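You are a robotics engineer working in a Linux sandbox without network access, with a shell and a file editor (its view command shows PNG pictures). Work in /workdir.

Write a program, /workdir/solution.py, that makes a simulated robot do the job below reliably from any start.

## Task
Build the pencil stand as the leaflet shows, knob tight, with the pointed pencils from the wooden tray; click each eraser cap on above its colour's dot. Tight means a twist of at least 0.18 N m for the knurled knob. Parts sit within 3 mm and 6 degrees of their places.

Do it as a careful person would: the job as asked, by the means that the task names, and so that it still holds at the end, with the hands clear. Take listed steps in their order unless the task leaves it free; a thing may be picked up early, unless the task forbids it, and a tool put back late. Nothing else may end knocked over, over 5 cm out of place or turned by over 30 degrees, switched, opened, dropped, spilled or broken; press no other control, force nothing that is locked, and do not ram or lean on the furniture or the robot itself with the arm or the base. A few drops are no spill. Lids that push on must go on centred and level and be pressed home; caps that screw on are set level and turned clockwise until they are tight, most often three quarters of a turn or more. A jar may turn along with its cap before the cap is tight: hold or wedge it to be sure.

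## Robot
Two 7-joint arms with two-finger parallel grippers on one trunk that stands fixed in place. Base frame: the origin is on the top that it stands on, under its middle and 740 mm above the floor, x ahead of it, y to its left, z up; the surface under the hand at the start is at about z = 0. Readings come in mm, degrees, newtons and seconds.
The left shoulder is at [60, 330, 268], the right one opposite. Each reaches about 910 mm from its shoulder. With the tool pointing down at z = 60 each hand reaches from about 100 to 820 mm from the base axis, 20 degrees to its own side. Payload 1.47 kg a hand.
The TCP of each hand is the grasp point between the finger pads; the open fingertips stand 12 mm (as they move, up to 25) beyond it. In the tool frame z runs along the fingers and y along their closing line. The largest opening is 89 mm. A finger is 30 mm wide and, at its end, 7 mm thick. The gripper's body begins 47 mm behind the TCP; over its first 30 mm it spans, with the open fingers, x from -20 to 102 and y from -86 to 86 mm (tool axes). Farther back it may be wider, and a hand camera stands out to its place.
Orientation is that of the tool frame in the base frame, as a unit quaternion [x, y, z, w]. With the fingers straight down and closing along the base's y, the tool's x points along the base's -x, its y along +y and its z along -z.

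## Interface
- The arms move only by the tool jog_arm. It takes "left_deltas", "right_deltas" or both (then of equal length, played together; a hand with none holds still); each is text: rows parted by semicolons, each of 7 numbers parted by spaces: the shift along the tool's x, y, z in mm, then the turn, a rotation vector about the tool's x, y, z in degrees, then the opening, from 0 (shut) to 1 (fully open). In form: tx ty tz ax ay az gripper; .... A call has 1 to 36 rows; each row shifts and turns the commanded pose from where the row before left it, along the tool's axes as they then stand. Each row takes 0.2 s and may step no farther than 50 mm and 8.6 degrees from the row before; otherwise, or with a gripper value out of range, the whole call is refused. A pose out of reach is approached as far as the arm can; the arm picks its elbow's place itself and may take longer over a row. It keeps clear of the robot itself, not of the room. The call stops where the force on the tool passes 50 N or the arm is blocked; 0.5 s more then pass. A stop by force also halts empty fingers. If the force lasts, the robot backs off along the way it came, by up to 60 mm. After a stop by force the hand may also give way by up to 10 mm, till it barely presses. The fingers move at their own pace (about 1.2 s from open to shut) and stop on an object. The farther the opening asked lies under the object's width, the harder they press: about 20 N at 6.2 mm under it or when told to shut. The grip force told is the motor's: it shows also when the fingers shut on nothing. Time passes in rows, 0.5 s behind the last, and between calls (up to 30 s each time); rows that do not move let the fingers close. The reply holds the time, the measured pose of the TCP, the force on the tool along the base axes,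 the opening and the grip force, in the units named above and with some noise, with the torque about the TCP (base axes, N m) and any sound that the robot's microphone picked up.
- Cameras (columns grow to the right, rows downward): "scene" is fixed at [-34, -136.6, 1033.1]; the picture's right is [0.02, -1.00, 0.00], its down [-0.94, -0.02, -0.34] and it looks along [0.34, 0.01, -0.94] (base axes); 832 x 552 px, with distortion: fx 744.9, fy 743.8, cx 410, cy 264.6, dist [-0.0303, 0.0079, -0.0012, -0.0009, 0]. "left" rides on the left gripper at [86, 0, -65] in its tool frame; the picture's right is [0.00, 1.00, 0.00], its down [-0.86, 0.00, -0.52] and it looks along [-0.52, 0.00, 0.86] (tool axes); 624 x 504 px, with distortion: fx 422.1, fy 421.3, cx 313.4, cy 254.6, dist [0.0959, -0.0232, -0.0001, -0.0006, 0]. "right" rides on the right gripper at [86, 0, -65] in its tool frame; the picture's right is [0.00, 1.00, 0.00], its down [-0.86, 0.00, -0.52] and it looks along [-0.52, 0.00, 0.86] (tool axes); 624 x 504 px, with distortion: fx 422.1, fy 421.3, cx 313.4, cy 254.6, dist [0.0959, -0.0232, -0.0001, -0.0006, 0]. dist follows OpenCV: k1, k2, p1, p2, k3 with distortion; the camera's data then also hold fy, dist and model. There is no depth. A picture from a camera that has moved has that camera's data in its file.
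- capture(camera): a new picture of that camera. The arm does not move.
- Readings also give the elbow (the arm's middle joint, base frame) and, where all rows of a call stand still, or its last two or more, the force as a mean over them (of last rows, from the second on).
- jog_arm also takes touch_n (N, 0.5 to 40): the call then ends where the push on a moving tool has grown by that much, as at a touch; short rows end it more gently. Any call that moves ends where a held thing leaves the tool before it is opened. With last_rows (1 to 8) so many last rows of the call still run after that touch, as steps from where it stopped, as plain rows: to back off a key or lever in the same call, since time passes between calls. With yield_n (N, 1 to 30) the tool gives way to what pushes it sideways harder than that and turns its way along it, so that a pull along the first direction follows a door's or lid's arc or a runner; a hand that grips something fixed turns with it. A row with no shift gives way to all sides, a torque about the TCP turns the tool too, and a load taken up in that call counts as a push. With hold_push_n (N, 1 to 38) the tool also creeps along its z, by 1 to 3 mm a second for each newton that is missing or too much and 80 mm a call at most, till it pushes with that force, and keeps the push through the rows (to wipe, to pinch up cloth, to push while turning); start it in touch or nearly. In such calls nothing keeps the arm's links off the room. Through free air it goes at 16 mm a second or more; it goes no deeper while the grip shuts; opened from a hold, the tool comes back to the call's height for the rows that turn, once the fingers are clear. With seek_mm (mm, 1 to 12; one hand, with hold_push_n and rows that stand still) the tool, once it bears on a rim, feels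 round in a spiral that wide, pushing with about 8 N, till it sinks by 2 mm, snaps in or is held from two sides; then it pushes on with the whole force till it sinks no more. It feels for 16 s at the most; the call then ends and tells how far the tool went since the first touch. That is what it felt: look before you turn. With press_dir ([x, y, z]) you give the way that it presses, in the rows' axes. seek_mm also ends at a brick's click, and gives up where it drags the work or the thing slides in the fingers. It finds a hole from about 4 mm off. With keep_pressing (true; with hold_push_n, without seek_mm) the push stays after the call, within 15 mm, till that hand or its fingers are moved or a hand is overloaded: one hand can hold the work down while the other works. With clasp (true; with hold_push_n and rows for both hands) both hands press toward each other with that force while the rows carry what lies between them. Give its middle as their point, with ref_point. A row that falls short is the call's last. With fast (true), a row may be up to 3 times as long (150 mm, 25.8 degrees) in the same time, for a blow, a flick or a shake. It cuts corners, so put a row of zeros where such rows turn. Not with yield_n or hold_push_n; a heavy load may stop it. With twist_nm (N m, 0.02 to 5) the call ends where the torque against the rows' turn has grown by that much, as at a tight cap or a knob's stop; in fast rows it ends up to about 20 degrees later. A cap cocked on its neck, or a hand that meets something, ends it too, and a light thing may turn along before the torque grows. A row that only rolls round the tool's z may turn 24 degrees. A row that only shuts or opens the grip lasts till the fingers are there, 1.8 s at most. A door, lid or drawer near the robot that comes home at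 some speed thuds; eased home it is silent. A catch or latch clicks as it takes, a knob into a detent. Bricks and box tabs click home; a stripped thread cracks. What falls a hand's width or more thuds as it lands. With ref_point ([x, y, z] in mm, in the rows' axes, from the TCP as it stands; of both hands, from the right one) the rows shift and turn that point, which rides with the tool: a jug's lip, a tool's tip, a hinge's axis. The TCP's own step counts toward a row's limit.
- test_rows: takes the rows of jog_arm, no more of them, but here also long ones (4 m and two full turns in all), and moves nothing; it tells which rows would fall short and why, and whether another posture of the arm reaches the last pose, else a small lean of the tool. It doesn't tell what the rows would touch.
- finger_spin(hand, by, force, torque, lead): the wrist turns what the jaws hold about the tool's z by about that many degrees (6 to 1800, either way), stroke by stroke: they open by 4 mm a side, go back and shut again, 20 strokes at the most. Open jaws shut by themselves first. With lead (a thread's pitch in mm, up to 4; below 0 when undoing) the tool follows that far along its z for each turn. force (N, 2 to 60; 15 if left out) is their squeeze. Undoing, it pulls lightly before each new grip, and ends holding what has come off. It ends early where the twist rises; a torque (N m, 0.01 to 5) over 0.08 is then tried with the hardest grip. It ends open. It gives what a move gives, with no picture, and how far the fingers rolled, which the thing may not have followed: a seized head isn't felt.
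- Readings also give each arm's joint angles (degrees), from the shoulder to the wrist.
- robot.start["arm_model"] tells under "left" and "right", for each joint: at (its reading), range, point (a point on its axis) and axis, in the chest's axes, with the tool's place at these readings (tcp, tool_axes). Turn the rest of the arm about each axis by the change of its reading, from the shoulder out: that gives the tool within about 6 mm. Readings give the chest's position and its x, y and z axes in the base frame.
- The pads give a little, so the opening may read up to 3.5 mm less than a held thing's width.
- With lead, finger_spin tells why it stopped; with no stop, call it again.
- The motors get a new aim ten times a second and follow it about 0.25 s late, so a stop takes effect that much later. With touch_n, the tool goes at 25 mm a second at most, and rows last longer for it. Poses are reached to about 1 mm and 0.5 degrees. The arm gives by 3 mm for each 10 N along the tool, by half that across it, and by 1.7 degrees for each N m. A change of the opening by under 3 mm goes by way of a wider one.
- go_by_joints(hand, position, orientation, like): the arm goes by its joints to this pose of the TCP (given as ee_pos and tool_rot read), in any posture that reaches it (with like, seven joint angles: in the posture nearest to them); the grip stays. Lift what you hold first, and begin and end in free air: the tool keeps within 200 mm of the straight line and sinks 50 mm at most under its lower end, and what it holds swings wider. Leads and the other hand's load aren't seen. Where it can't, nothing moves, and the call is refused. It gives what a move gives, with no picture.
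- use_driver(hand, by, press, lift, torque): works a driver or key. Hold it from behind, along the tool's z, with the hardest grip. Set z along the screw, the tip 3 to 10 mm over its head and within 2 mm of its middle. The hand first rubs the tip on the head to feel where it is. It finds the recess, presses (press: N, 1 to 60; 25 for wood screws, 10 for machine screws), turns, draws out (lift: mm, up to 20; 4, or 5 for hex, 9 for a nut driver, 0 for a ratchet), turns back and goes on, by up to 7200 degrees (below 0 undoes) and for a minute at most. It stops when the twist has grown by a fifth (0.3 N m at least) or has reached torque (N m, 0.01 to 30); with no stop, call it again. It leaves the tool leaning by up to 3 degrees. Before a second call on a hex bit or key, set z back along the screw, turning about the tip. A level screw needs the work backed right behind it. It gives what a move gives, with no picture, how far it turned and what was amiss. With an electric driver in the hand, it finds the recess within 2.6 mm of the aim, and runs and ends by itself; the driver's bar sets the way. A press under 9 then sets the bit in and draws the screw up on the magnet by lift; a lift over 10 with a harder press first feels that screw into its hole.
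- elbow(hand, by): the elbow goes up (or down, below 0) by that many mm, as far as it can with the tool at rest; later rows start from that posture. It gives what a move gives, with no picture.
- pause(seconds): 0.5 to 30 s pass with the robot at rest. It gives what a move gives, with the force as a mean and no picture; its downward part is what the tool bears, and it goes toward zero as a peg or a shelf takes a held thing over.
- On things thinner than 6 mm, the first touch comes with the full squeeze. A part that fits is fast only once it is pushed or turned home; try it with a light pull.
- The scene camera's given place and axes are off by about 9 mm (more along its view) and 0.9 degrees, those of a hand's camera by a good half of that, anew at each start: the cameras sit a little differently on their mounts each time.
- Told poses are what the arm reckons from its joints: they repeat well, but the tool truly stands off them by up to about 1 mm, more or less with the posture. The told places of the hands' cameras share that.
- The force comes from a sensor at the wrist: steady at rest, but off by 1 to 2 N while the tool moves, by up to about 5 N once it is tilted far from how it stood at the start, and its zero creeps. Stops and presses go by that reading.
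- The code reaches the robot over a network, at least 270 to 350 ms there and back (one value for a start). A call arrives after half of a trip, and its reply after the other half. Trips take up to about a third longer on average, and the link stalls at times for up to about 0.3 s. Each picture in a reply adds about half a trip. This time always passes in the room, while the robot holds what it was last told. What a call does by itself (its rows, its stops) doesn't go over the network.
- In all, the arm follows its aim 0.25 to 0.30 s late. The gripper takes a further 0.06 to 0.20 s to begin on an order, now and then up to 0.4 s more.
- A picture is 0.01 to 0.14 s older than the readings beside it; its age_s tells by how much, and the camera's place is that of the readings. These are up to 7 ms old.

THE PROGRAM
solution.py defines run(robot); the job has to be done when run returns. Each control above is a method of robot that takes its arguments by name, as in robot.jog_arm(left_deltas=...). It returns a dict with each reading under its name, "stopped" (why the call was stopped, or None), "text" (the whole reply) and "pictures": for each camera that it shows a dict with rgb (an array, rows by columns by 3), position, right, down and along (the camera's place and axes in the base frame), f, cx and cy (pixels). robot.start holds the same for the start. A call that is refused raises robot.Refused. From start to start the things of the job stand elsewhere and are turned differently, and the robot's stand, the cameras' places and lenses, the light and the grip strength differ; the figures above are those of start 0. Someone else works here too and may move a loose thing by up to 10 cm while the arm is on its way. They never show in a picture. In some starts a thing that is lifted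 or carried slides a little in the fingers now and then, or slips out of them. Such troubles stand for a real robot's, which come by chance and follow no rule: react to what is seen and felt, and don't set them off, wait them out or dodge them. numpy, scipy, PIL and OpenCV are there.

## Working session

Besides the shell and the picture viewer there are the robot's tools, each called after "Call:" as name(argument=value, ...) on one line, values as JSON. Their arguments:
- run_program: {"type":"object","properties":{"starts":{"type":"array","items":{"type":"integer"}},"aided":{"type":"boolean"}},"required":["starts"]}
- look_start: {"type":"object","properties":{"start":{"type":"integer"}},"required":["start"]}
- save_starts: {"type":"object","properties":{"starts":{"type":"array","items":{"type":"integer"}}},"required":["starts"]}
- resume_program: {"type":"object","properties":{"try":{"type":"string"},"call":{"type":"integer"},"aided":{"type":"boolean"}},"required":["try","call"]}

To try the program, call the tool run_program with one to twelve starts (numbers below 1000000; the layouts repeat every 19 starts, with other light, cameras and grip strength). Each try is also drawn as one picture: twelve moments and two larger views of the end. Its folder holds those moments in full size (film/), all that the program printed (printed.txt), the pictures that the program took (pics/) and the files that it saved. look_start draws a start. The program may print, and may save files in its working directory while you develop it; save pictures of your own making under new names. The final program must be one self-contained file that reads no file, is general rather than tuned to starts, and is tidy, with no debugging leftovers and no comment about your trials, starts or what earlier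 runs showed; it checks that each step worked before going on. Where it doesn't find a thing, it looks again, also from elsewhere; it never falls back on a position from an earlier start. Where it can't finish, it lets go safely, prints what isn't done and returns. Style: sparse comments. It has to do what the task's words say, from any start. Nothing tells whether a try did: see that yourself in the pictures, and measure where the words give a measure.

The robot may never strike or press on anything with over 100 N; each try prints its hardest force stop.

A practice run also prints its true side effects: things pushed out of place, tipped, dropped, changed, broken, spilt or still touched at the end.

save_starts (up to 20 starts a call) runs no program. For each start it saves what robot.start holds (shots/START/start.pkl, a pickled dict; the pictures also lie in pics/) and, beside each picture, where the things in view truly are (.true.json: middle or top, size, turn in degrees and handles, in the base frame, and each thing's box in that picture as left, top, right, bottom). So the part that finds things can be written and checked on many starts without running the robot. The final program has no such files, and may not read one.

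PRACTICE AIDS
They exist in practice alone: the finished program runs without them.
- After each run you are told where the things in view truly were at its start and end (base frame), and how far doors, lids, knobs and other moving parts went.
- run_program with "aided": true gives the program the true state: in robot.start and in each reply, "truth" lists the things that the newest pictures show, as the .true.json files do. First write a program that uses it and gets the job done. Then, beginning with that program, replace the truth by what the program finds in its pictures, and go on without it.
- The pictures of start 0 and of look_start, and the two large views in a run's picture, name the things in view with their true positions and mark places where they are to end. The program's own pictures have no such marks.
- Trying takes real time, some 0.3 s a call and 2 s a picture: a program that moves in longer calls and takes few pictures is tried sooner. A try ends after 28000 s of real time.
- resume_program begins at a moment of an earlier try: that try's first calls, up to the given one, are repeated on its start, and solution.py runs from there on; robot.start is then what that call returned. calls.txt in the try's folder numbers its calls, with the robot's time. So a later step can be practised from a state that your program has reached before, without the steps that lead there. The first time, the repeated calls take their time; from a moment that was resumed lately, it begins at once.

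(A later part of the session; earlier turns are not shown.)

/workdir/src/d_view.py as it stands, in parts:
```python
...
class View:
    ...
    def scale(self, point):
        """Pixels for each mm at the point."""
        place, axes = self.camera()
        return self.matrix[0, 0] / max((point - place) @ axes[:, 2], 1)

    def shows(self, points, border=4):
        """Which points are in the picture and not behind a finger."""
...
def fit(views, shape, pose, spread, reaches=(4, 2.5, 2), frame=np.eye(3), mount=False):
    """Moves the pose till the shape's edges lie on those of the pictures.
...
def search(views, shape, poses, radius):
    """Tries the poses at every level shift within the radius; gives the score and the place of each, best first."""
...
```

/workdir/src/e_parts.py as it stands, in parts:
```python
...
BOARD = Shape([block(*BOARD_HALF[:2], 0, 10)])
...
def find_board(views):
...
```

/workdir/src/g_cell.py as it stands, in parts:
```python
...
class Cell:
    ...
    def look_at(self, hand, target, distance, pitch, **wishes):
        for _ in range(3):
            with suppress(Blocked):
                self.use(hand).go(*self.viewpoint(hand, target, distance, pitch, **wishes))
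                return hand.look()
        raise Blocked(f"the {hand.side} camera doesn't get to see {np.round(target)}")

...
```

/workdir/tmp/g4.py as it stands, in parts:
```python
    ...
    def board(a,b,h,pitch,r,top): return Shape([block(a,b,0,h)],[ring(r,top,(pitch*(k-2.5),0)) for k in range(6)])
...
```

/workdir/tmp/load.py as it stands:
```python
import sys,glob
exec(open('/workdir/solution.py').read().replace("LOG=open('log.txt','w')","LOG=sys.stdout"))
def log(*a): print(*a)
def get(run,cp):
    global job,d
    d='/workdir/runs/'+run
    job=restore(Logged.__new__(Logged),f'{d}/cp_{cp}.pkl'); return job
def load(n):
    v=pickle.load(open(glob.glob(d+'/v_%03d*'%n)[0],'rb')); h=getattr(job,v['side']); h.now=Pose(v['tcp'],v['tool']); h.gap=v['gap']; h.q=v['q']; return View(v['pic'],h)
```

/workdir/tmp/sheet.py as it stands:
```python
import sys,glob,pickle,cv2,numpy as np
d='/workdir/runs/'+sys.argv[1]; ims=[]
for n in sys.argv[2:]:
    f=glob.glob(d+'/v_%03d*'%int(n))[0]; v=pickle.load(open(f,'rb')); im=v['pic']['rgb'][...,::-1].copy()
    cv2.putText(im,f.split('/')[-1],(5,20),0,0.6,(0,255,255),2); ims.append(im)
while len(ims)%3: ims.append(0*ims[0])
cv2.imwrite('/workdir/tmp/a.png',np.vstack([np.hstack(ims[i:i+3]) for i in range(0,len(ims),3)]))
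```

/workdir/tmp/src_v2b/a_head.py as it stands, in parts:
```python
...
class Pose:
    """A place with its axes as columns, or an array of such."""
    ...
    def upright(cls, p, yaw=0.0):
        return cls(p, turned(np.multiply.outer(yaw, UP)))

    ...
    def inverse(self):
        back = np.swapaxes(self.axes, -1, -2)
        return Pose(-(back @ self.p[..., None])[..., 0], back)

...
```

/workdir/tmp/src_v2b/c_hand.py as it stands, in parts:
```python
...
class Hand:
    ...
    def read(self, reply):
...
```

```bash
cd /workdir && ls runs/054_start19022 | grep '^v_' | sed -n '95,125p' | tr '\n' ' '; cat src/e_parts.py
```

```text
v_095_look_at.pkl v_096_hover.pkl v_097_look_at.pkl v_098_hover.pkl v_099_look_at.pkl v_100_hover.pkl v_101_look_at.pkl v_102_hover.pkl v_103_confirm.pkl v_104_look_at.pkl v_105_look_at.pkl v_106_hover.pkl v_107_look_at.pkl v_108_hover.pkl v_109_look_at.pkl v_110_hover.pkl v_111_look_at.pkl v_112_hover.pkl v_113_look_at.pkl v_114_hover.pkl v_115_look_at.pkl v_116_hover.pkl v_117_look_at.pkl v_118_hover.pkl v_119_confirm.pkl v_120_look_at.pkl v_121_look_at.pkl v_122_hover.pkl v_123_take.pkl v_124_mount.pkl v_125_confirm.pkl 

# ---------------------------------------------------------------- the kit

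BASE_TOP, STUD_TOP, DOT_CIRCLE, HOLE_CIRCLE = 14.1, 124.0, 65.7, 44.2
SIXTHS = np.arange(6) * 60.0
DOTS = Shape(lines=[ring(7.65, BASE_TOP, DOT_CIRCLE * towards(a)) for a in SIXTHS])


def hexagon(across, z):
    return ring(across / np.sqrt(3), z, count=6, first=30)


def disc(plate, top, hole):
    holes = [ring(hole, plate, HOLE_CIRCLE * towards(a)) for a in SIXTHS]
    return Shape([lathe((56.2, 0), (56.2, plate)), lathe((17, plate), (17, top))], [*holes, hexagon(21.1, top)])


def tube(top):
    return Shape([lathe((15.3, 0), (15.3, top))], [ring(12.8, top)])


class Kind:
    """A kind of part, whose frame stands under its middle.

    It looks the same after a turn by period (0 if round), is gripped where it is width wide, between the heights
    of band, and can lie tilted and rolled as falls lists.
    """

    def __init__(self, name, shape, tone, period, width, band, falls=(), leans=(0, -20, 20)):
        self.name, self.shape, self.tone = name, shape, tone
        self.period, self.width, self.band, self.falls, self.leans = period, width, band, falls, leans
        self.radius, self.height = np.hypot(*shape.vertices[:, :2].T).max(), shape.vertices[:, 2].max()

    def middle(self, pose):
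        return pose(UP * self.height / 2)

    def lies_alike(self, one, other):
        """Whether the poses are on one level and point the same way; a tube has no way round."""
        along = one.axes[:, 2] @ other.axes[:, 2]
        return abs(self.middle(one) - self.middle(other))[2] < 6 and (abs(along) if self in (SPACER, COLLAR) else along) > 0.96

    def spheres(self):
        if self.radius > 50:
            return np.c_[ring(45, 7, count=16), np.full(16, 11)]
        count = int(np.ceil(self.height / 2 / self.radius))
        return np.array([(0, 0, (k + 0.5) * self.height / count, 1.25 * self.radius) for k in range(count)])

    def rest(self, axes):
        """The pose in which it touches the table with its middle over the origin."""
        return Pose(at_height(-axes[:, 2] * self.height / 2, -(self.shape.vertices @ axes[2]).min()), axes)

    def rests(self, fallen):
        step = 15 if self.radius < 17 else 5
        if not fallen:
            return [Pose.upright(np.zeros(3), yaw) for yaw in range(0, self.period or 1, step)]
        return [self.rest(turned(UP * way) @ turned(vec(0, tilt, 0)) @ turned(UP * roll))
                for tilt, roll in self.falls for way in range(0, 360, step)]


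KNOB_SHAPE = Shape([lathe((15.6, 0), (15.6, 15.8)), lathe((3, 16), (3, 25))], [ring(2.6, 25), ring(14.8, 16)])
SIGN_SHAPE = Shape([lathe((9, 0), (9, 12.5)), block(18.8, 2.2, 13.3, 38.8)], [block(18.8, 2.2, 38.8, 38.8)[:4]])
CAP_SHAPE = Shape([np.vstack([lathe((6, 0), (6.3, 13.7)), ring(1, 0) * vec(6.4, 1.2, 0) + 26 * UP])], [ring(4.3, 0)])
CAP_FALLS = [(90, roll) for roll in (0, 55, 90, 125)] + [(109, roll) for roll in (75, 90, 105)]
SOCKET = Kind("socket disc", disc(13.7, 28, 8), "walnut", 60, 34, (16, 28), leans=(-35,))
SPACER = Kind("brass spacer", tube(26), "brass", 0, 30.6, (15, 26), [(90, 0)], (0, -25))
GUIDE = Kind("guide disc", disc(11.8, 26, 4.75), "beech", 60, 34, (14, 26))
COLLAR = Kind("top collar", tube(20), "black", 0, 30.6, (4, 20), [(90, 0)])
KNOB = Kind("knob", KNOB_SHAPE, "brass", 0, 31.5, (3, 16), [(90, 0), (144.5, 0)])
SIGN = Kind("sign", SIGN_SHAPE, "white", 180, 4.4, (17, 39), [(104.5, 90)])
CAPS = [Kind(f"{colour} cap", CAP_SHAPE, colour, 180, 12.5, (2.5, 14), CAP_FALLS) for colour in COLOURS]
PENCIL = Kind("pencil", Shape([lathe((0.3, 0), (3.85, 23), (3.85, 168), (3.4, 190))]), "yellow", 0, 7.4, (174, 190))
ERASER = Shape([lathe((3.1, 0), (3.1, 6))], [ring(3, 6)])
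PARTS = [SOCKET, SPACER, GUIDE, COLLAR, KNOB, SIGN, *CAPS]
TRAY_TOP, TRAY_HALF, BOARD_HALF = 35.0, vec(75, 139.5, 17.5), vec(112, 18, 5)
TRAY = Shape([block(*TRAY_HALF[:2], 0, 35)], [block(*TRAY_HALF[:2] - 5, 35, 35)[:4]])
BOARD = Shape([block(*BOARD_HALF[:2], 0, 10)])


@lru_cache(None)
def patches(view):
    """For each kind, where its colour fills a patch of about its size."""
    (places, pixels), found = view.level(13.0, 2.0), {}
    for kind in PARTS:
        fill, radius = view.from_above(kind.tone, pixels), 10 if kind is SIGN else kind.radius
        sides = [int(side / 4) * 2 + 1 for side in (1.5 * radius, 2 * radius + 18, 2 * radius + 38)]
        inner, near, far = [cv2.boxFilter(fill, -1, (side, side), normalize=False) for side in sides]
        contrast = cv2.GaussianBlur(inner / sides[0] ** 2 - (far - near) / (sides[2] ** 2 - sides[1] ** 2), (0, 0), radius / 6)
        peaks = (contrast > 0.25) & (contrast == cv2.dilate(contrast, np.ones((sides[1],) * 2)))
        found[kind] = places[peaks].astype(float)
    return found


def colouring(views, kind, pose):
    """How well the kind's colour fills its outline and ends there, from 0 to 1."""
    rates = []
    for view in views:
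        inner, outer = [view.at(view.mask(kind.tone), kind.shape.cover(view, pose, inset)) for inset in (1.5, -3)]
        if len(inner) and len(outer):
            rates.append(min(inner.mean() / 0.5, 1) * (1 - 0.7 * outer.mean()))
    return np.mean(rates) if rates else 0.0


def match(views, kind, p, radius, fallen):
    """The score and the pose of the part near p and on its level, standing or fallen."""
    poses = [Pose(p) * rest for rest in kind.rests(fallen)]
    for score, pose in search(views, kind.shape, poses, radius)[:1] if poses and views else ():
        faint = kind in (SIGN, COLLAR)
        return score * colouring(views, kind, pose) * (0.9 if fallen else 1) * (1.2 if faint else 1), pose
    return 0.0, None


def propped(views, kind, flat):
    """The pose of a disc that rests on something, if the pictures show it so near the flat pose."""
    slopes = [turned(tilt * towards(way)) @ flat.axes for tilt in (0.1, 6, 12, 18) for way in range(0, 360, 30)]
    for _, near in search(views, kind.shape, [Pose(flat.p) * kind.rest(axes) for axes in slopes], 20)[:1]:
        pose, support = fit(views, kind.shape, near, (6, 6, 5, 5, 5, 8), reaches=(14, 10, 6, 3, 2))
        note("propped", kind.middle(pose), pose.tilt, support)
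        if support > 0.65 and pose.tilt < 20 and pose.p[2] > 2.5:
            return pose
    return None


def best_views(views, kind, p):
    """The closest pictures of the place; if two show the part's colour there, it was hidden in those that don't."""
    outline = p + np.vstack([ring(min(kind.radius, 40), 0, count=6), vec(0, 0, kind.height - p[2])])
    views = [view for view in views if view.shows(outline).all()]
    agreeing = [view for view in views if (np.linalg.norm(patches(view)[kind] - p, axis=1) < 12).any()]
    return sorted(agreeing if len(agreeing) > 1 else views, key=lambda view: -view.scale(p))[:3]


def find_board(views):
    for view in views:
        places, pixels = view.level(10.0, 2.0)
        wood = cv2.morphologyEx(np.uint8(view.from_above("beech", pixels) > 0.5), cv2.MORPH_CLOSE, np.ones((3, 3)))
        _, labels = cv2.connectedComponents(wood)
        for label in np.flatnonzero(np.bincount(labels.ravel())[1:] > 900) + 1:
            centre, sides, angle = cv2.minAreaRect(places[labels == label][:, :2].copy())
            if 140 < max(sides) < 245 and 28 < min(sides) < 52:
                pose = Pose.upright(at_height(centre, 0), angle + 90 * (sides[0] < sides[1]))
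                near = [view for view in views if view.shows(pose.p)]
                for score, pose in search(near, BOARD, [pose], 240 - max(sides))[:1] if near else ():
                    if score > 0.45:
                        return fit(near, BOARD, pose, (3, 3, 0, 0, 0, 2))[0]
    return None


def find_pencils(view, z=TRAY_TOP):
    """The pencils that lie level at about height z, each as its pose and whether it is pointed."""
    places, pixels = view.level(z, 1.0)
    yellow = view.from_above("yellow", pixels)
    hue, saturation, _ = view.hsv()
    reddish = saturation * (np.abs(wrap(hue - 10)) < 21) * (saturation > 0.15)
    lines = cv2.HoughLinesP(np.uint8(yellow > 0.5), 1, np.pi / 360, 70, minLineLength=100, maxLineGap=5)
    points, found, tried = places[yellow > 0.5].astype(float), [], []
    for a, b in [] if lines is None else places[lines[:, 0, 1::2], lines[:, 0, ::2]].astype(float):
        middle, way = (a + b) / 2, unit(b - a)
        if any(np.linalg.norm(np.cross(middle - p, along)) < 6 and np.linalg.norm(middle - p) < 90 for p, along in tried):
            continue
        for _ in range(3):
            near = points[(np.abs((points - middle) @ np.cross(UP, way)) < 6.5) & (np.abs((points - middle) @ way) < 70)]
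            middle, way = near.mean(0), np.linalg.eigh(np.cov(near.T))[1][:, 2]
        tried.append((middle, way))
        steps = np.arange(-150, 150.1, 0.5)
        strip = middle + steps[:, None, None] * way + vec(-2, -1, 0, 1, 2)[:, None] * np.cross(UP, way)
        body = cv2.blur(view.at(view.mask("yellow"), view.project(strip)).mean(1), (1, 7)).ravel() > 0.3
        outside = steps[~body]
        ends = outside[outside < 0].max(initial=-999), outside[outside > 0].min(initial=999)
        if not 135 < ends[1] - ends[0] < 178 or not view.shows(middle + np.add(ends, (-21, 21))[:, None] * way).all():
            continue
        red = view.at(reddish, view.project(strip[:, 1:4])).mean(1)
        wood = [np.interp(end + sign * np.arange(3, 11), steps, red).mean()
                - np.interp(end + sign * np.arange(16, 21), steps, red).mean() for end, sign in zip(ends, (-1, 1))]
        pointed = ends[1] - ends[0] < 156 and max(wood) > 0.1
        up = 1 if wood[0] > wood[1] else -1
        tip = middle + (np.mean(ends) - up * 95.5) * way
        found.append((Pose(tip, np.stack([UP, np.cross(up * way, UP), up * way], 1)), pointed))
    return found


def find_base(view):
    """The base's pose, its x axis through the blue dot, and each colour's bearing from that."""
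    dots = [(p, colour) for colour in COLOURS for p in view.blobs(view.mask(colour), BASE_TOP, 90, 330)]
    best = None
    for a, _ in dots:
        for b, _ in dots:
            if abs(np.linalg.norm(b - a) - DOT_CIRCLE) > 6:
                continue
            middle = a + turned(UP * 60) @ (b - a)
            yaw = bearing(a - middle)
            places = middle + DOT_CIRCLE * towards(yaw + SIXTHS)
            hits = {colour: k for p, colour in dots for k in range(6) if np.linalg.norm(places[k] - p) < 8}
            if len(set(hits.values())) == len(hits) >= 5 and (best is None or len(hits) > len(best[2])):
                best = middle, yaw, hits
    if best is None:
        return None
    middle, yaw, hits = best
    for colour in set(COLOURS) - set(hits):
        hits[colour] = (set(range(6)) - set(hits.values())).pop()
    pose = Pose.upright(at_height(middle, 0), yaw + 60 * hits["blue"])
    pose, support = fit([view], DOTS, pose, (10, 10, 10, 0, 0, 5))
    return (pose, {colour: 60.0 * (k - hits["blue"]) % 360 for colour, k in hits.items()}) if support > 0.45 else None


LEAFLET_WIDTH, LEAFLET_HEIGHT, LEAFLET_SLOPE = 421.0, 298.0, 62.0


def find_leaflet(views, base):
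    """The pose of the lower edge of the leaflet, which stands behind the base."""
    rise = vec(np.cos(np.radians(LEAFLET_SLOPE)), 0, np.sin(np.radians(LEAFLET_SLOPE)))
    across, half = vec(0, 1, 0), LEAFLET_WIDTH / 2
    rim = [(y * across, rise) for y in np.linspace(10 - half, half - 10, 20)]
    rim += [(s * half * across + t * rise, -s * across) for s in (-1, 1) for t in np.linspace(15, 280, 10)]
    local = np.array([[p + 7 * inward, p - 7 * inward] for p, inward in rim])
    places, yaws = base.p + grid(np.arange(130, 330, 7), np.arange(-170, 110, 9), 0).T, np.arange(-18, 19, 2.0)
    scores = np.zeros((len(yaws), len(places)))
    for view in views:
        for score, yaw in zip(scores, yaws) if np.linalg.norm(view.tool.p[:2] - places.mean(0)[:2]) < 450 else ():
            pixels = view.project(places[:, None, None] + local @ turned(UP * yaw).T)
            shown = ((pixels >= 0) & (pixels < view.size)).all((-1, -2))
            light = np.log(view.at(view.smooth()[..., 2], pixels) + 10)
            score += (np.clip(light[..., 0] - light[..., 1], -0.3, 0.3) * shown * (light[..., 0] > 4.3)).sum(1)
    if scores.max() <= 5:
        return None
    turn, place = np.unravel_index(scores.argmax(), scores.shape)
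    face = Shape([np.array([s * half * across + t * rise for s in (-1, 1) for t in (0, LEAFLET_HEIGHT)])])
    return fit(views, face, Pose.upright(at_height(places[place], 0), yaws[turn]), (6, 6, 0, 0, 0, 2), reaches=(10, 6, 3))[0]
```

```bash
cd /workdir && python3 tmp/sheet.py 054_start19022 105 106 108 109 110 111
```

```text
(no output)
```

View /workdir/tmp/a.png

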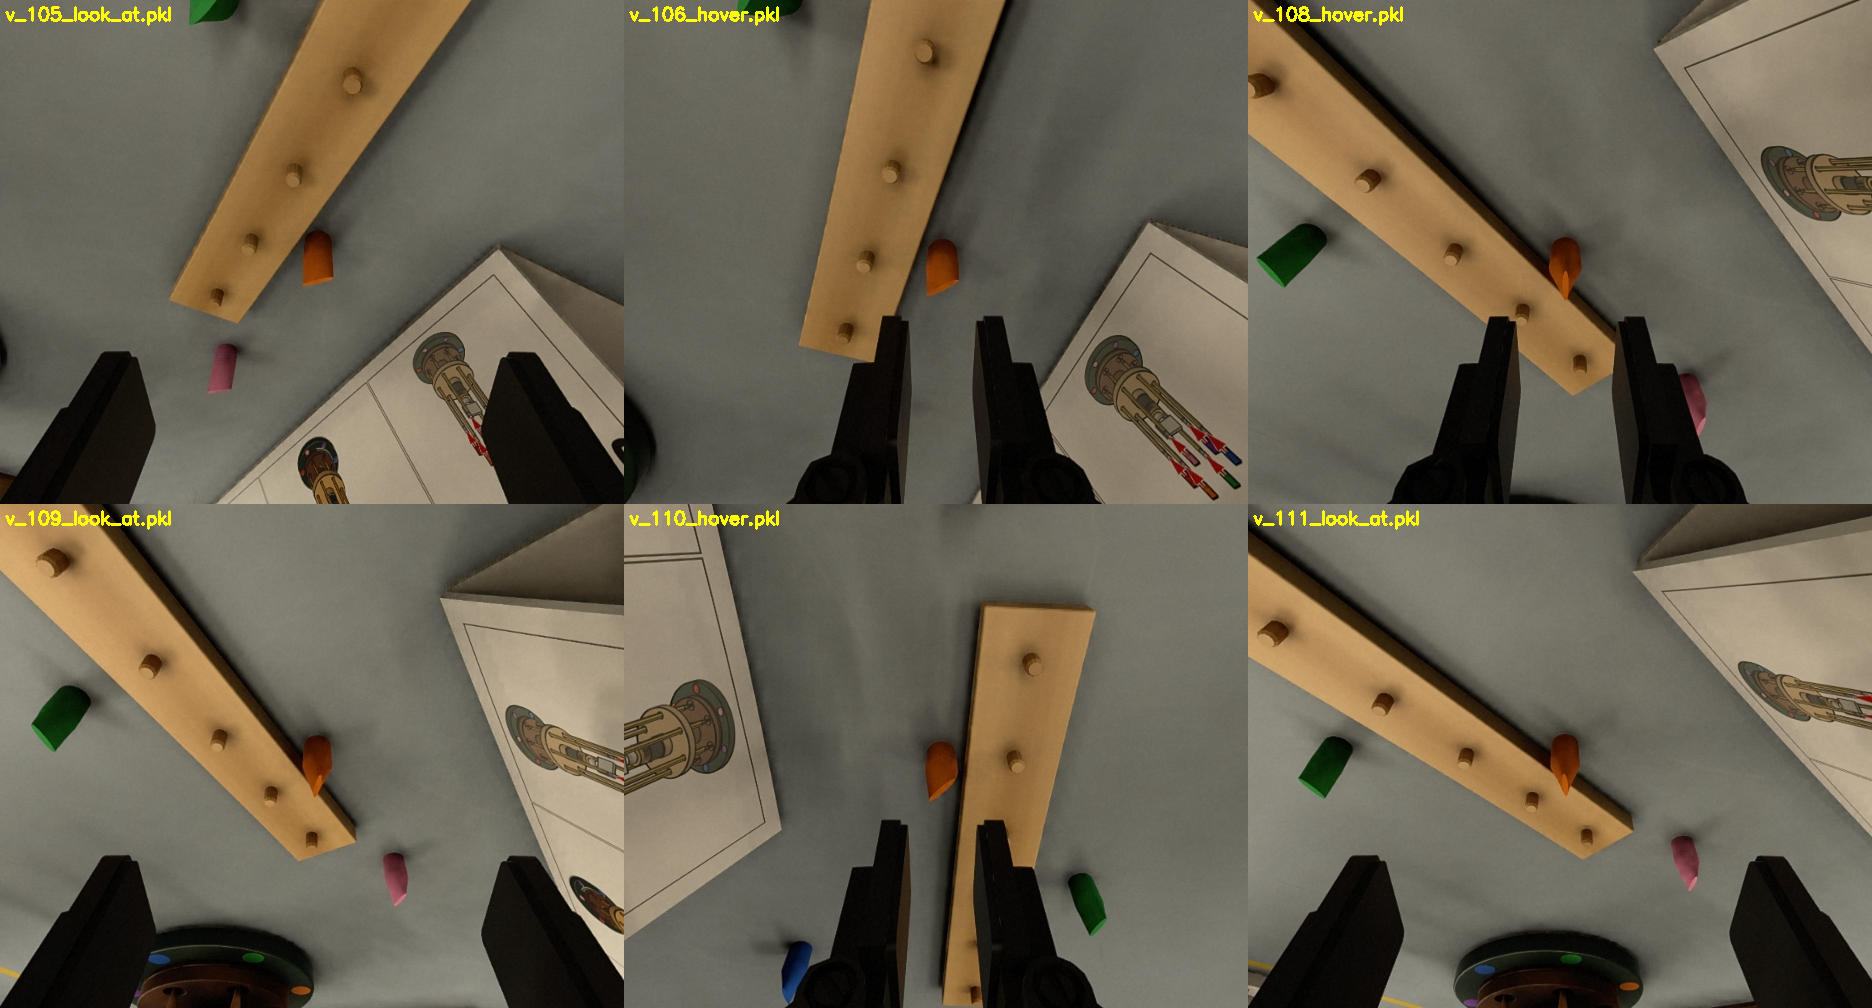

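```bash
cd /workdir && cat > tmp/q.py <<'E'
exec(open('/workdir/tmp/load.py').read())
for cp in (1,8,15):
    job=get('054_start19022',cp)
    print(cp, job.board and (job.board.p, job.board.yaw), [ (k.name,np.round(v.p)) for k,v in job.places.items()])
E
OMP_NUM_THREADS=1 python3 tmp/q.py; ls runs/054_start19022 | grep -v '^v_\|^cp_'; grep -i -n "board\|rack\|peg" runs/054_start19022/*.txt | head; cat ends.py
```

```text
1 (array([424.39, 375.7 ,   0.  ]), 90.00976607007856) [('socket disc', array([291., 375.,   0.])), ('brass spacer', array([284., 281.,   0.])), ('guide disc', array([ 70., 458.,   0.])), ('top collar', array([507., 495.,   0.])), ('knob', array([583., 419.,   0.])), ('sign', array([247., 519.,   0.])), ('red cap', array([316., 510.,   0.])), ('orange cap', array([457., 326.,   0.])), ('green cap', array([382., 395.,   0.])), ('blue cap', array([529., 450.,   0.])), ('purple cap', array([ 80., 192.,   0.])), ('pink cap', array([451., 226.,   0.]))]
8 (array([424.39, 375.7 ,   0.  ]), 90.00976607007856) [('red cap', array([316., 510.,   0.])), ('orange cap', array([457., 326.,   0.])), ('green cap', array([382., 395.,   0.])), ('blue cap', array([529., 450.,   0.])), ('purple cap', array([ 80., 192.,   0.])), ('pink cap', array([451., 226.,   0.]))]
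15 (array([424.39, 375.7 ,   0.  ]), 90.00976607007856) [('orange cap', array([457., 326.,   0.])), ('green cap', array([382., 395.,   0.])), ('blue cap', array([529., 450.,   0.])), ('purple cap', array([ 80., 192.,   0.])), ('pink cap', array([451., 226.,   0.]))]
calls.txt
film
film.png
log.txt
pics
printed.txt
rec.pkl
solution.py
import cv2,glob,numpy as np,sys,os,json
ims=[]
for d in sorted(glob.glob('/workdir/runs/'+sys.argv[1]),key=lambda d:int(d.split('start')[-1])):
    ps=sorted(glob.glob(d+'/pics/*.png'),key=lambda f:int(os.path.basename(f).split('_')[0]))
    a=cv2.imread(ps[-1]); a=cv2.resize((255*(a/255.)**0.8).astype(np.uint8),(468,378),interpolation=cv2.INTER_AREA)
    cv2.putText(a,d.split('_')[-1],(3,16),0,0.6,(0,255,255),2); ims.append(a)
while len(ims)%4: ims.append(ims[0]*0)
cv2.imwrite('/workdir/tmp/a.png',np.vstack([np.hstack(ims[k:k+4]) for k in range(0,len(ims),4)]))
```

```bash
cd /workdir && cat > tmp/q.py <<'E'
exec(open('/workdir/tmp/load.py').read())
job=get('054_start19022',15)
vs=[load(n) for n in (105,106,107,108,109,110,111)]
for v in vs:
    b=find_board([v]); print(b and (b.p,b.yaw))
    p,s=fit([v],BOARD,job.board,(10,10,0,0,0,5),reaches=(20,10,6,3)); print('  fit',p.p,p.yaw,s)
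p,s=fit(vs,BOARD,job.board,(10,10,0,0,0,5),reaches=(20,10,6,3)); print('  fit',p.p,p.yaw,s)
E
OMP_NUM_THREADS=1 python3 tmp/q.py; cat src/d_view.py
```

```text
(array([427.23, 374.33,   0.  ]), 89.66951408279134)
  fit [427.26 374.3    0.  ] 89.72940074099483 0.5588235294117647
(array([427.45, 350.64,   0.  ]), 89.77936507880524)
  fit [427.29 374.74   0.  ] 89.82830865482934 1.0
(array([427.94, 374.13,   0.  ]), 89.87179909440583)
  fit [428.49 374.21   0.  ] 90.92435120472747 0.4444444444444444
(array([427.63, 353.39,   0.  ]), 89.58220822772081)
  fit [422.97 374.62   0.  ] 89.61308715766529 0.5970149253731343
(array([428.67, 374.29,   0.  ]), 89.67708379254981)
  fit [423.49 374.38   0.  ] 89.62253500969227 0.5194805194805194
None
  fit [428.5  376.12   0.  ] 90.09878308306082 0.7236842105263158
(array([429.11, 374.47,   0.  ]), 89.75415872996007)
  fit [422.15 374.58   0.  ] 89.55753390626431 0.525
  fit [428.14 376.04   0.  ] 89.74147054218736 0.0


# ---------------------------------------------------------------- seeing

# The ranges of hue, saturation and brightness, the last relative to the table's.
TONES = {"red": (-9, 10, 0.62, 2, 0.3, 9), "orange": (11, 36, 0.74, 2, 0.35, 9), "green": (100, 165, 0.42, 2, 0.12, 9),
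         "blue": (196, 240, 0.36, 2, 0.2, 9), "purple": (255, 305, 0.3, 2, 0.15, 9), "pink": (-42, 3, 0.24, 0.76, 0.45, 9),
         "brass": (22, 58, 0.55, 2, 0.06, 9), "yellow": (33, 54, 0.68, 2, 0.45, 9), "black": (0, 360, -1, 0.52, -1, 0.5),
         "beech": (25, 38, 0.35, 0.72, 0.55, 9), "walnut": (11, 28, 0.22, 0.82, 0.12, 1.1),
         "white": (20, 44, 0.075, 0.25, 0.45, 9)}
MOUNT_SPREAD = vec(6, 6, 8, 1, 1, 1, 0.6)
COLOURS = ("red", "orange", "green", "blue", "purple", "pink")


class View:
    """A picture with its camera model; the hand's mount correction applies."""

    def __init__(self, picture, hand):
        self.hand, self.rgb, self.gap = hand, picture["rgb"], hand.gap
        self.told_axes = np.array([picture["right"], picture["down"], picture["along"]], float).T
        self.tool = Pose(hand.now.p, self.told_axes @ CAMERA_AXES.T)
        self.told_place = self.tool(CAMERA_PLACE)
        self.matrix = np.array([[picture["f"], 0, picture["cx"]],
                                [0, picture.get("fy", picture["f"]), picture["cy"]], [0, 0, 1]])
        self.dist = np.array(picture.get("dist", np.zeros(5)), float)
        self.size = np.array(self.rgb.shape[1::-1])

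    def camera(self):
        mount = self.hand.mount
        return self.told_place + self.told_axes @ mount[:3] + UP * mount[6], self.told_axes @ turned(mount[3:6])

    def project(self, points):
        place, axes = self.camera()
        local = (points - place) @ axes
        x, y = np.moveaxis(np.clip(local[..., :2] / np.maximum(local[..., 2:], 1), -1.5, 1.5), -1, 0)
        k1, k2, p1, p2, k3 = self.dist
        r = x * x + y * y
        scale = 1 + r * (k1 + r * (k2 + r * k3))
        flat = [x * scale + 2 * p1 * x * y + p2 * (r + 2 * x * x), y * scale + p1 * (r + 2 * y * y) + 2 * p2 * x * y]
        return np.stack(flat, -1) * self.matrix.diagonal()[:2] + self.matrix[:2, 2]

    def on_level(self, pixels, z):
        place, axes = self.camera()
        flat = cv2.undistortPoints(np.array(pixels, float).reshape(-1, 1, 2), self.matrix, self.dist)[:, 0]
        rays = np.c_[flat, np.ones(len(flat))] @ axes.T
        return place + rays * ((z - place[2]) / np.minimum(rays[:, 2:], -1e-3))

    def scale(self, point):
        """Pixels for each mm at the point."""
        place, axes = self.camera()
        return self.matrix[0, 0] / max((point - place) @ axes[:, 2], 1)

    def shows(self, points, border=4):
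        """Which points are in the picture and not behind a finger."""
        pixels = self.project(points)
        shown = ((pixels > border) & (pixels < self.size - 1 - border)).all(-1)
        eye, ends = self.tool.inverse()(self.camera()[0]), self.tool.inverse()(points)
        end, half = fingertip(self.gap), self.gap / 2
        for side in (-1, 1):
            shown &= ~crosses_box(eye, ends, vec(0, side * (half + 3.5), end - 20), vec(16.5, 5, 21.5))
            shown &= ~crosses_box(eye, ends, vec(0, side * (half + 9), end - 45), vec(17, 8, 35))
        return shown

    @lru_cache(6)
    def smooth(self):
        return cv2.GaussianBlur(self.rgb.astype(np.float32), (0, 0), 0.9)

    @lru_cache(6)
    def hsv(self):
        """Hue, saturation and brightness, with the table as neutral grey of brightness 1."""
        pixels = cv2.blur(self.smooth(), (5, 5))[::3, ::3].reshape(-1, 3)
        pixels = pixels[(pixels.min(1) > 45) & (pixels.max(1) < 215)]
        casts = np.log(pixels[:, [0, 2]] / pixels[:, 1:2])
        counts, edges, _ = np.histogram2d(*casts.T, bins=44, range=[[-0.22, 0.22]] * 2)
        peak = edges[list(np.unravel_index(cv2.GaussianBlur(counts, (0, 0), 1.2).argmax(), counts.shape))]
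        grey = pixels[np.linalg.norm(casts - peak - 0.005, axis=1) < 0.035]
        table = np.median(grey, 0) if len(grey) > 300 else vec(110, 106, 100)
        return cv2.split(cv2.cvtColor((self.smooth() / table).astype(np.float32), cv2.COLOR_RGB2HSV))

    @lru_cache(40)
    def mask(self, tone):
        """Where the tone shows, with the glare on brass and lacquer and the shade on white."""
        hue, saturation, value = self.hsv()
        first, last, pale, vivid, dark, bright = TONES[tone]
        mask = ((hue - first) % 360 <= last - first) & (saturation > pale) & (saturation < vivid) & (value > dark) & (value < bright)
        if tone == "brass":
            mask |= (np.abs(hue - 55) < 20) & (saturation > 0.1) & (self.smooth()[..., 0] > 235)
        if tone == "white":
            mask |= (np.abs(hue - 42) < 16) & (np.abs(saturation - 0.19) < 0.07) & (value > 0.15) & (value < 0.5)
        if tone == "yellow":
            mask |= (np.abs(hue - 44.5) < 9.5) & (saturation > 0.5) & (value > 1.3)
        return mask

    def level(self, z, step):
        """A grid of places at height z, and the pixel that shows each."""
        corners = self.on_level(vec(0, 0, 1, 0, 1, 1, 0, 1).reshape(4, 2) * self.size, z)[:, :2]
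        eye = self.camera()[0][:2]
        low, high = np.maximum(corners.min(0), eye - 480), np.minimum(corners.max(0), eye + 480)
        ranges = [np.arange(a, max(a, b) + step, step, dtype=np.float32) for a, b in zip(low, high)]
        places = np.stack(np.meshgrid(*ranges, np.float32(z)), -1)[:, :, 0]
        pixels = [np.where(self.shows(rows)[..., None], self.project(rows), -9) for rows in np.array_split(places, 32)]
        return places, np.concatenate(pixels, dtype=np.float32)

    def from_above(self, tone, pixels):
        return cv2.remap(self.mask(tone).astype(np.float32), pixels, None, cv2.INTER_LINEAR)

    def blobs(self, mask, z, least, most):
        """Where the patches of the mask lie at height z whose area in square mm is in the range."""
        _, _, stats, centres = cv2.connectedComponentsWithStats(mask.astype(np.uint8))
        large = np.flatnonzero(stats[1:, 4] >= 12) + 1
        if not len(large):
            return []
        return [p for p, area in zip(self.on_level(centres[large], z), stats[large, 4])
                if least < area / self.scale(p) ** 2 < most]

    @lru_cache(6)
    def grain(self):
        """The direction of the edge at each pixel, as a complex number of twice its angle; near 0 where none is."""
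        slope = cv2.Sobel(self.smooth(), -1, 1, 0) / 8 + 1j * cv2.Sobel(self.smooth(), -1, 0, 1) / 8
        return ((slope ** 2).sum(2) / ((np.abs(slope) ** 2).sum(2) + 25)).astype(np.complex64)

    def at(self, layer, pixels):
        columns, rows = np.moveaxis(np.clip(np.round(pixels).astype(int), 0, self.size - 1), -1, 0)
        return layer[rows, columns]

    def edges(self, pixels, normals, reach):
        """How far along each normal the best edge lies, and how strong it is."""
        steps = np.arange(-reach - 1, reach + 1.01, 0.25)
        grid = (pixels[:, None] + normals[:, None] * steps[:, None]).astype(np.float32)
        profile = cv2.remap(self.smooth(), grid[..., 0], grid[..., 1], cv2.INTER_LINEAR, borderMode=cv2.BORDER_REPLICATE)
        slope = np.linalg.norm(profile[:, 8:] - profile[:, :-8], axis=2)
        steps = steps[4:-4]
        peaks = np.zeros(slope.shape, bool)
        peaks[:, 1:-1] = (slope[:, 1:-1] >= slope[:, :-2]) & (slope[:, 1:-1] > slope[:, 2:])
        best = (np.minimum(slope, 45) * peaks * np.exp(-0.5 * (steps / reach) ** 2)).argmax(1)
        strength = (slope * peaks)[np.arange(len(best)), best]
        weights = np.maximum(slope - 0.75 * strength[:, None], 0) * (np.abs(steps - steps[best, None]) < 1.3)
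        return (weights @ steps) / (weights.sum(1) + 1e-9), strength


def crosses_box(eye, ends, middle, half):
    way = ends - eye
    way = np.where(np.abs(way) < 1e-9, 1e-9, way)
    a, b = (middle - half - eye) / way, (middle + half - eye) / way
    enter, leave = np.minimum(a, b).max(-1), np.maximum(a, b).min(-1)
    return (enter < leave) & (enter < 1) & (leave > 0)


def ring(radius, z, centre=(0, 0), count=32, first=0.0):
    return vec(centre[0], centre[1], z) + radius * towards(first + np.arange(count) * 360 / count)


def lathe(*profile):
    return np.vstack([ring(radius, z) for radius, z in profile])


def block(x, y, bottom, top):
    return np.array([(i * x, j * y, z) for z in (bottom, top) for i, j in ((1, 1), (-1, 1), (-1, -1), (1, -1))], float)


def inside(polygon, pixels, margin=0.0):
    edges = np.roll(polygon, -1, 0) - polygon
    normals = unit(np.c_[edges[:, 1], -edges[:, 0]])
    return (((pixels[:, None] - polygon) * normals).sum(2) < margin).all(1)


class Shape:
    """Convex solids, seen by their outline, and closed lines on faces that look upward or, at height 0, downward."""

    def __init__(self, solids=(), lines=()):
        pieces = [*solids, *lines]
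        self.vertices = np.vstack(pieces)
        groups = np.split(np.arange(len(self.vertices)), np.cumsum([len(piece) for piece in pieces])[:-1])
        self.solids, self.lines = groups[:len(solids)], groups[len(solids):]

    def hulls(self, pixels):
        return [group[cv2.convexHull(pixels[group].astype(np.float32), returnPoints=False)[:, 0]] for group in self.solids]

    def marks(self, view, pose):
        """Points on the visible edges, as two vertices and a share, with their normals in the picture."""
        pixels = view.project(pose(self.vertices))
        hulls = self.hulls(pixels)
        eye = pose.inverse()(view.camera()[0])
        heights = [self.vertices[line[0], 2] for line in self.lines]
        lines = [line for line, z in zip(self.lines, heights) if (eye[2] - z if z else -eye[2]) > 10]
        found = []
        for loop in hulls + lines:
            after = np.roll(loop, -1)
            edges = pixels[after] - pixels[loop]
            ends = np.cumsum(np.linalg.norm(edges, axis=1))
            spots = (np.arange(0, 1, 1 / np.clip(ends[-1] // 3, 12, 110)) + 0.003) % 1 * ends[-1]
            k = np.searchsorted(ends, spots)
            share = 1 - (ends[k] - spots) / (np.linalg.norm(edges[k], axis=1) + 1e-9)
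            mark = np.c_[loop[k], after[k], share, unit(np.c_[edges[k, 1], -edges[k, 0]])]
            if any(loop is hull for hull in hulls):
                spots = pixels[loop[k]] + edges[k] * share[:, None]
                covered = [inside(pixels[hull], spots, 0.3) for hull in hulls if hull is not loop]
                mark = mark[~np.any(covered, 0)] if covered else mark
            found.append(mark)
        marks = np.vstack(found) if found else np.zeros((0, 5))
        return marks[view.shows(pose(self.points(marks)))]

    def cover(self, view, pose, inset):
        """The pixels within the outline, kept that far from it; a negative inset gives those just outside."""
        pixels = view.project(pose(self.vertices))
        corner, pad = np.floor(pixels.min(0)) - 20, int(round(abs(inset) * view.scale(pose.p)))
        canvas = np.zeros((np.clip(np.ptp(pixels, axis=0), 0, 1500) + 42).astype(int)[::-1], np.uint8)
        for hull in self.hulls(pixels):
            cv2.fillConvexPoly(canvas, np.round(pixels[hull] - corner).astype(np.int32), 1)
        kernel = cv2.getStructuringElement(cv2.MORPH_ELLIPSE, (2 * pad + 1,) * 2)
        if inset < 0:
            near = cv2.dilate(canvas, kernel)
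            canvas = cv2.dilate(near, kernel) - near
        else:
            canvas = cv2.erode(canvas, kernel)
        spots = np.argwhere(canvas)[:, ::-1] + corner
        return spots[((spots >= 0) & (spots < view.size)).all(1)]

    def points(self, marks):
        first, second = self.vertices[marks[:, 0].astype(int)], self.vertices[marks[:, 1].astype(int)]
        return first + (second - first) * marks[:, 2:3]


def fit(views, shape, pose, spread, reaches=(4, 2.5, 2), frame=np.eye(3), mount=False):
    """Moves the pose till the shape's edges lie on those of the pictures.

    The spread tells how far it may be off along and about the frame's axes, 0 for not at all. With mount, the
    camera's seat is fitted too. Gives the pose and the least share of edges that any picture confirms.
    """
    free = np.flatnonzero(spread)
    spread = np.r_[np.array(spread, float)[free], MOUNT_SPREAD if mount else ()]
    x = np.r_[np.zeros(len(free)), views[0].hand.mount if mount else ()]

    def placed(x):
        if mount:
            views[0].hand.mount = x[len(free):].copy()
        return pose.nudged((np.bincount(free, x[:len(free)], 6).reshape(2, 3) @ frame.T).ravel())

    def misses(x):
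        now = placed(x)
        return [((view.project(now(points)) - pixels) * normals).sum(1) for view, points, pixels, normals, _ in seen]

    def residuals(x):
        miss = np.concatenate(misses(x))
        return np.r_[np.sign(miss) * np.sqrt(np.log1p((miss / (0.22 * reach)) ** 2)), x / spread]

    for reach in reaches:
        now, seen = placed(x), []
        for view in views:
            marks = shape.marks(view, now)
            if len(marks) >= 8:
                points, normals = shape.points(marks), marks[:, 3:]
                pixels = view.project(now(points))
                offsets, strength = view.edges(pixels, normals, reach)
                good = strength > 7
                seen.append((view, points[good], (pixels + normals * offsets[:, None])[good], normals[good], len(marks)))
        if not seen:
            return pose, 0.0
        x = least_squares(residuals, x, max_nfev=25, xtol=1e-4, ftol=1e-5).x
    return placed(x), min((np.abs(miss) < 1.0).sum() / entry[-1] for miss, entry in zip(misses(x), seen))


def search(views, shape, poses, radius):
    """Tries the poses at every level shift within the radius; gives the score and the place of each, best first."""
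    step = 2.0 / max(view.scale(poses[0].p) for view in views)
    shifts = grid(*[np.arange(-radius, radius + step, step)] * 2).T
    found = []
    for pose in poses:
        scores = []
        for view in views:
            marks = shape.marks(view, pose)
            if len(marks) >= 8:
                points = pose(shape.points(marks))
                pixels = view.project(points)
                slopes = np.stack([view.project(points + way) - pixels for way in np.eye(3)[:2]])
                grain = view.at(view.grain(), pixels + np.tensordot(shifts, slopes, 1))
                scores.append((grain @ (marks[:, 3] - 1j * marks[:, 4]) ** 2).real / len(marks))
        if scores:
            score = np.mean(scores, 0)
            found.append((score.max(), Pose(pose.p + np.r_[shifts[score.argmax()], 0], pose.axes)))
    return sorted(found, key=lambda entry: -entry[0])
```

```bash
cd /workdir && ls shots | head -30; python3 - <<'E'
import json,glob
for f in glob.glob('/workdir/shots/3/pics/*.true.json')[:1]:
    d=json.load(open(f)); 
    for t in (d if isinstance(d,list) else d.get('things',d)): print(t)
E
tail -5 runs/054_start19022/printed.txt
```

```text
0
1
10
11
12
13
14
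15
16
17
18
2
3
4
5
6
7
8
9
{'name': 'socket disc', 'centre': [292.0, 375.0, 14.0], 'size': [111.0, 112.0, 28.0], 'yaw': 177.0, 'tilt': 0, 'foot_top_z': [0.0, 28.0], 'box': [261, 177, 323, 238]}
{'name': 'brass spacer', 'centre': [284.0, 282.0, 13.0], 'size': [31.0, 29.0, 26.0], 'yaw': 16.0, 'tilt': 0, 'foot_top_z': [0.0, 26.0], 'box': [327, 221, 346, 241]}
{'name': 'guide disc', 'centre': [71.0, 459.0, 13.0], 'size': [111.0, 112.0, 26.0], 'yaw': 108.0, 'tilt': 0, 'foot_top_z': [0.0, 26.0], 'box': [168, 266, 217, 286]}
{'name': 'top collar', 'centre': [507.0, 497.0, 10.0], 'size': [31.0, 29.0, 20.0], 'yaw': 122.0, 'tilt': 0, 'foot_top_z': [0.0, 20.0], 'box': [276, 74, 294, 93]}
{'name': 'pointed pencil', 'centre': [346.0, -29.0, 35.0], 'size': [7.0, 8.0, 190.0], 'yaw': 164.0, 'tilt': 90, 'foot_top_z': [31.0, 38.0], 'box': [475, 226, 545, 307]}
{'name': 'pointed pencil', 'centre': [340.0, -60.0, 35.0], 'size': [7.0, 8.0, 190.0], 'yaw': -16.0, 'tilt': 90, 'foot_top_z': [31.0, 38.0], 'box': [491, 236, 559, 319]}
{'name': 'pointed pencil', 'centre': [321.0, -121.0, 35.0], 'size': [7.0, 8.0, 190.0], 'yaw': 164.0, 'tilt': 90, 'foot_top_z': [31.0, 38.0], 'box': [520, 259, 587, 342]}
{'name': 'pointed pencil', 'centre': [311.0, -152.0, 35.0], 'size': [7.0, 8.0, 190.0], 'yaw': 164.0, 'tilt': 90, 'foot_top_z': [31.0, 38.0], 'box': [534, 271, 602, 354]}
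{'name': 'pointed pencil', 'centre': [295.0, -214.0, 34.0], 'size': [7.0, 8.0, 190.0], 'yaw': -16.0, 'tilt': 90, 'foot_top_z': [31.0, 38.0], 'box': [564, 294, 631, 379]}
{'name': 'pointed pencil', 'centre': [283.0, -243.0, 35.0], 'size': [7.0, 8.0, 190.0], 'yaw': 164.0, 'tilt': 90, 'foot_top_z': [31.0, 38.0], 'box': [578, 307, 645, 393]}
{'name': 'knurled knob', 'centre': [583.0, 420.0, 13.0], 'size': [32.0, 31.0, 25.0], 'yaw': 160.0, 'tilt': 0, 'foot_top_z': [0.0, 25.0], 'box': [330, 57, 347, 76]}
{'name': 'small sign', 'centre': [247.0, 520.0, 20.0], 'size': [38.0, 18.0, 39.0], 'yaw': 103.0, 'tilt': 0, 'foot_top_z': [0.0, 39.0], 'box': [196, 189, 221, 204]}
{'name': 'eraser cap', 'centre': [315.0, 511.0, 13.0], 'size': [13.0, 13.0, 26.0], 'yaw': 56.0, 'tilt': 0, 'foot_top_z': [0.0, 26.0], 'box': [228, 162, 237, 173]}
{'name': 'eraser cap', 'centre': [456.0, 325.0, 13.0], 'size': [13.0, 13.0, 26.0], 'yaw': 49.0, 'tilt': 0, 'foot_top_z': [0.0, 26.0], 'box': [352, 134, 359, 146]}
{'name': 'eraser cap', 'centre': [384.0, 395.0, 13.0], 'size': [13.0, 13.0, 26.0], 'yaw': -109.0, 'tilt': 0, 'foot_top_z': [0.0, 26.0], 'box': [301, 155, 309, 165]}
{'name': 'eraser cap', 'centre': [527.0, 453.0, 13.0], 'size': [13.0, 13.0, 26.0], 'yaw': -83.0, 'tilt': 0, 'foot_top_z': [0.0, 26.0], 'box': [306, 79, 315, 89]}
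Trouble: the orange cap couldn't be gripped.
Trouble: the orange cap couldn't be gripped.
undone ['orange cap']
```

```bash
cd /workdir && cat > tmp/q.py <<'E'
exec(open('/workdir/tmp/load.py').read())
import os,time
def adjust(views,board):
    for score,pose in search(views,BOARD,[board*Pose.upright(np.zeros(3),yaw) for yaw in (-3,-1.5,0,1.5,3)],8)[:1]:
        p,s=fit(views,BOARD,pose,(3,3,0,0,0,2)); return score,p,s
    return 0,None,0
for d_ in sorted(glob.glob('/workdir/runs/054*')):
    run=os.path.basename(d_); job=get(run,14)
    if not job.board: print(run,'NO BOARD'); continue
    print(run,np.round(job.board.p,1),round(job.board.yaw,1))
    out=[]
    for f in sorted(glob.glob(d_+'/v_*look_at.pkl'))[12:]:
        v=load(int(f.split('/v_')[1][:3]))
        pts=job.board(np.c_[np.linspace(-112,112,9),np.zeros(9),np.full(9,10)])
        sh=v.shows(pts)
        if sh.sum()>=3 and max(v.scale(p) for p in pts[sh])>1.8:
            t=time.process_time(); sc,p,s=adjust([v],job.board)
            if p: 
                l=job.board.inverse()*p; out.append('%d:(%.2f %.2f | %.1f %.1f %.1f)'%(sh.sum(),sc,s,l.p[0],l.p[1],l.yaw))
    print('   ',' '.join(out[:12]))
E
OMP_NUM_THREADS=1 python3 tmp/q.py
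```

```text
054_start19020 [ 424.4 -125.     0. ] 90.2
    3:(0.97 0.94 | -0.6 -1.1 0.1) 4:(0.78 0.68 | -0.1 -1.8 0.1) 6:(0.85 0.53 | 2.9 -2.7 -0.0) 5:(0.83 0.77 | -1.3 -2.6 0.0) 3:(0.66 1.00 | 0.9 -0.4 -0.2) 6:(0.77 0.56 | 0.5 -0.6 -0.0)
054_start19022 [424.4 375.7   0. ] 90.0
    5:(0.94 0.74 | -2.3 -1.8 -0.0) 9:(0.82 0.93 | -2.1 -1.9 -0.2) 7:(0.80 0.52 | -2.4 -1.9 -1.1) 9:(0.75 0.46 | -0.9 -3.5 -0.3) 7:(0.76 0.65 | -2.5 -1.6 0.2) 8:(0.78 0.57 | -1.3 -1.7 0.1) 7:(0.79 0.95 | -0.7 -0.6 0.2) 6:(0.92 0.79 | -0.9 -2.6 -0.2) 9:(0.72 0.63 | -1.6 -3.3 -0.2) 6:(0.85 0.60 | -1.4 -2.8 -0.3) 6:(0.79 0.78 | -1.6 -3.5 -0.1) 7:(0.76 0.81 | -1.4 -4.3 -0.3)
054_start19030 [425.6 423.9   0. ] 90.1
    5:(0.81 0.73 | 0.5 -2.1 -0.0) 7:(0.96 0.92 | 0.1 0.5 -0.0) 4:(0.89 0.54 | 0.3 -2.2 -0.0) 8:(0.83 0.87 | -2.1 -0.7 0.2) 3:(0.60 0.67 | 1.6 1.5 0.2)
054_start19031 [475.3 424.3   0. ] 90.0
    7:(0.83 0.62 | 0.5 -0.8 -0.3) 4:(0.83 0.59 | 0.1 -2.0 0.1) 3:(0.76 0.79 | -0.7 -0.3 -0.2) 3:(0.93 1.00 | -0.5 -0.8 -0.2)
054_start19033 [475.1 524.    0. ] 90.1
    9:(0.81 0.75 | 0.7 0.2 0.0) 4:(0.85 0.65 | 0.7 1.3 0.2) 6:(0.74 0.83 | -6.4 0.4 0.3) 6:(0.95 0.86 | 0.7 0.7 -0.0) 7:(0.85 0.54 | 0.3 -1.2 0.1)
054_start19034 [474.7 325.    0. ] 90.0
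    3:(0.54 0.50 | -0.2 3.3 0.7) 4:(0.87 0.84 | 1.1 -1.8 -0.5) 8:(0.86 0.55 | 1.0 -1.6 -0.0)
054_start19036 [425.  175.1   0. ] 90.0
    9:(0.85 0.58 | -0.4 0.2 -0.0) 6:(0.89 0.68 | 1.3 -0.3 0.1) 8:(0.78 0.74 | 0.1 -0.5 0.3) 8:(0.76 0.56 | 0.2 -1.8 0.3) 6:(0.59 0.85 | -0.3 -1.4 0.6)
054_start19037 [475.2 225.9   0. ] 90.0
    9:(0.87 0.82 | -1.1 0.4 0.1) 7:(0.78 0.93 | 0.5 0.8 0.1) 5:(0.76 0.92 | 0.6 1.2 0.2) 9:(0.76 0.87 | -0.8 -0.0 0.3) 6:(0.89 0.71 | -7.7 -1.4 0.5) 5:(0.87 0.55 | -4.3 -5.5 -1.0) 5:(0.83 0.86 | -3.3 -3.3 -1.1) 9:(0.80 0.92 | -3.1 -3.0 -0.7)
054_start19038 [475.  126.7   0. ] 90.2
    9:(0.88 0.68 | -2.8 0.2 0.1) 4:(0.63 0.71 | -1.0 -2.2 -1.7) 9:(0.73 0.71 | -1.2 -0.0 0.4) 6:(0.79 0.84 | -2.5 0.3 -0.2) 9:(0.87 0.71 | -1.9 0.2 -0.1) 3:(0.74 0.83 | -2.1 3.6 -2.2)
054_start19040 [438.  334.6   0. ] 93.2
    7:(0.72 0.54 | -4.3 -1.0 0.8) 3:(0.63 0.52 | 0.0 2.7 1.8) 6:(0.77 0.58 | 0.6 -0.2 0.1) 6:(0.81 0.54 | -0.6 -1.8 -0.0)
054_start19048 [469.2 130.4   0. ] 88.9
    9:(0.76 0.62 | -0.7 -0.4 -0.7) 4:(0.88 0.96 | -0.7 -0.6 -0.1) 7:(0.93 0.87 | 0.4 0.5 -0.3) 4:(0.95 0.96 | 0.1 -0.3 -0.0) 9:(0.93 0.55 | -0.2 0.1 -0.1)
054_start19067 [469. 129.   0.] 88.6
    9:(0.78 0.66 | 0.9 -0.2 -0.3) 4:(0.84 0.73 | -0.3 -0.5 0.1) 7:(0.94 0.82 | -0.3 0.8 0.2) 4:(0.94 1.00 | 0.1 -1.3 -0.1) 7:(0.79 0.83 | 0.9 0.4 0.2)
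```

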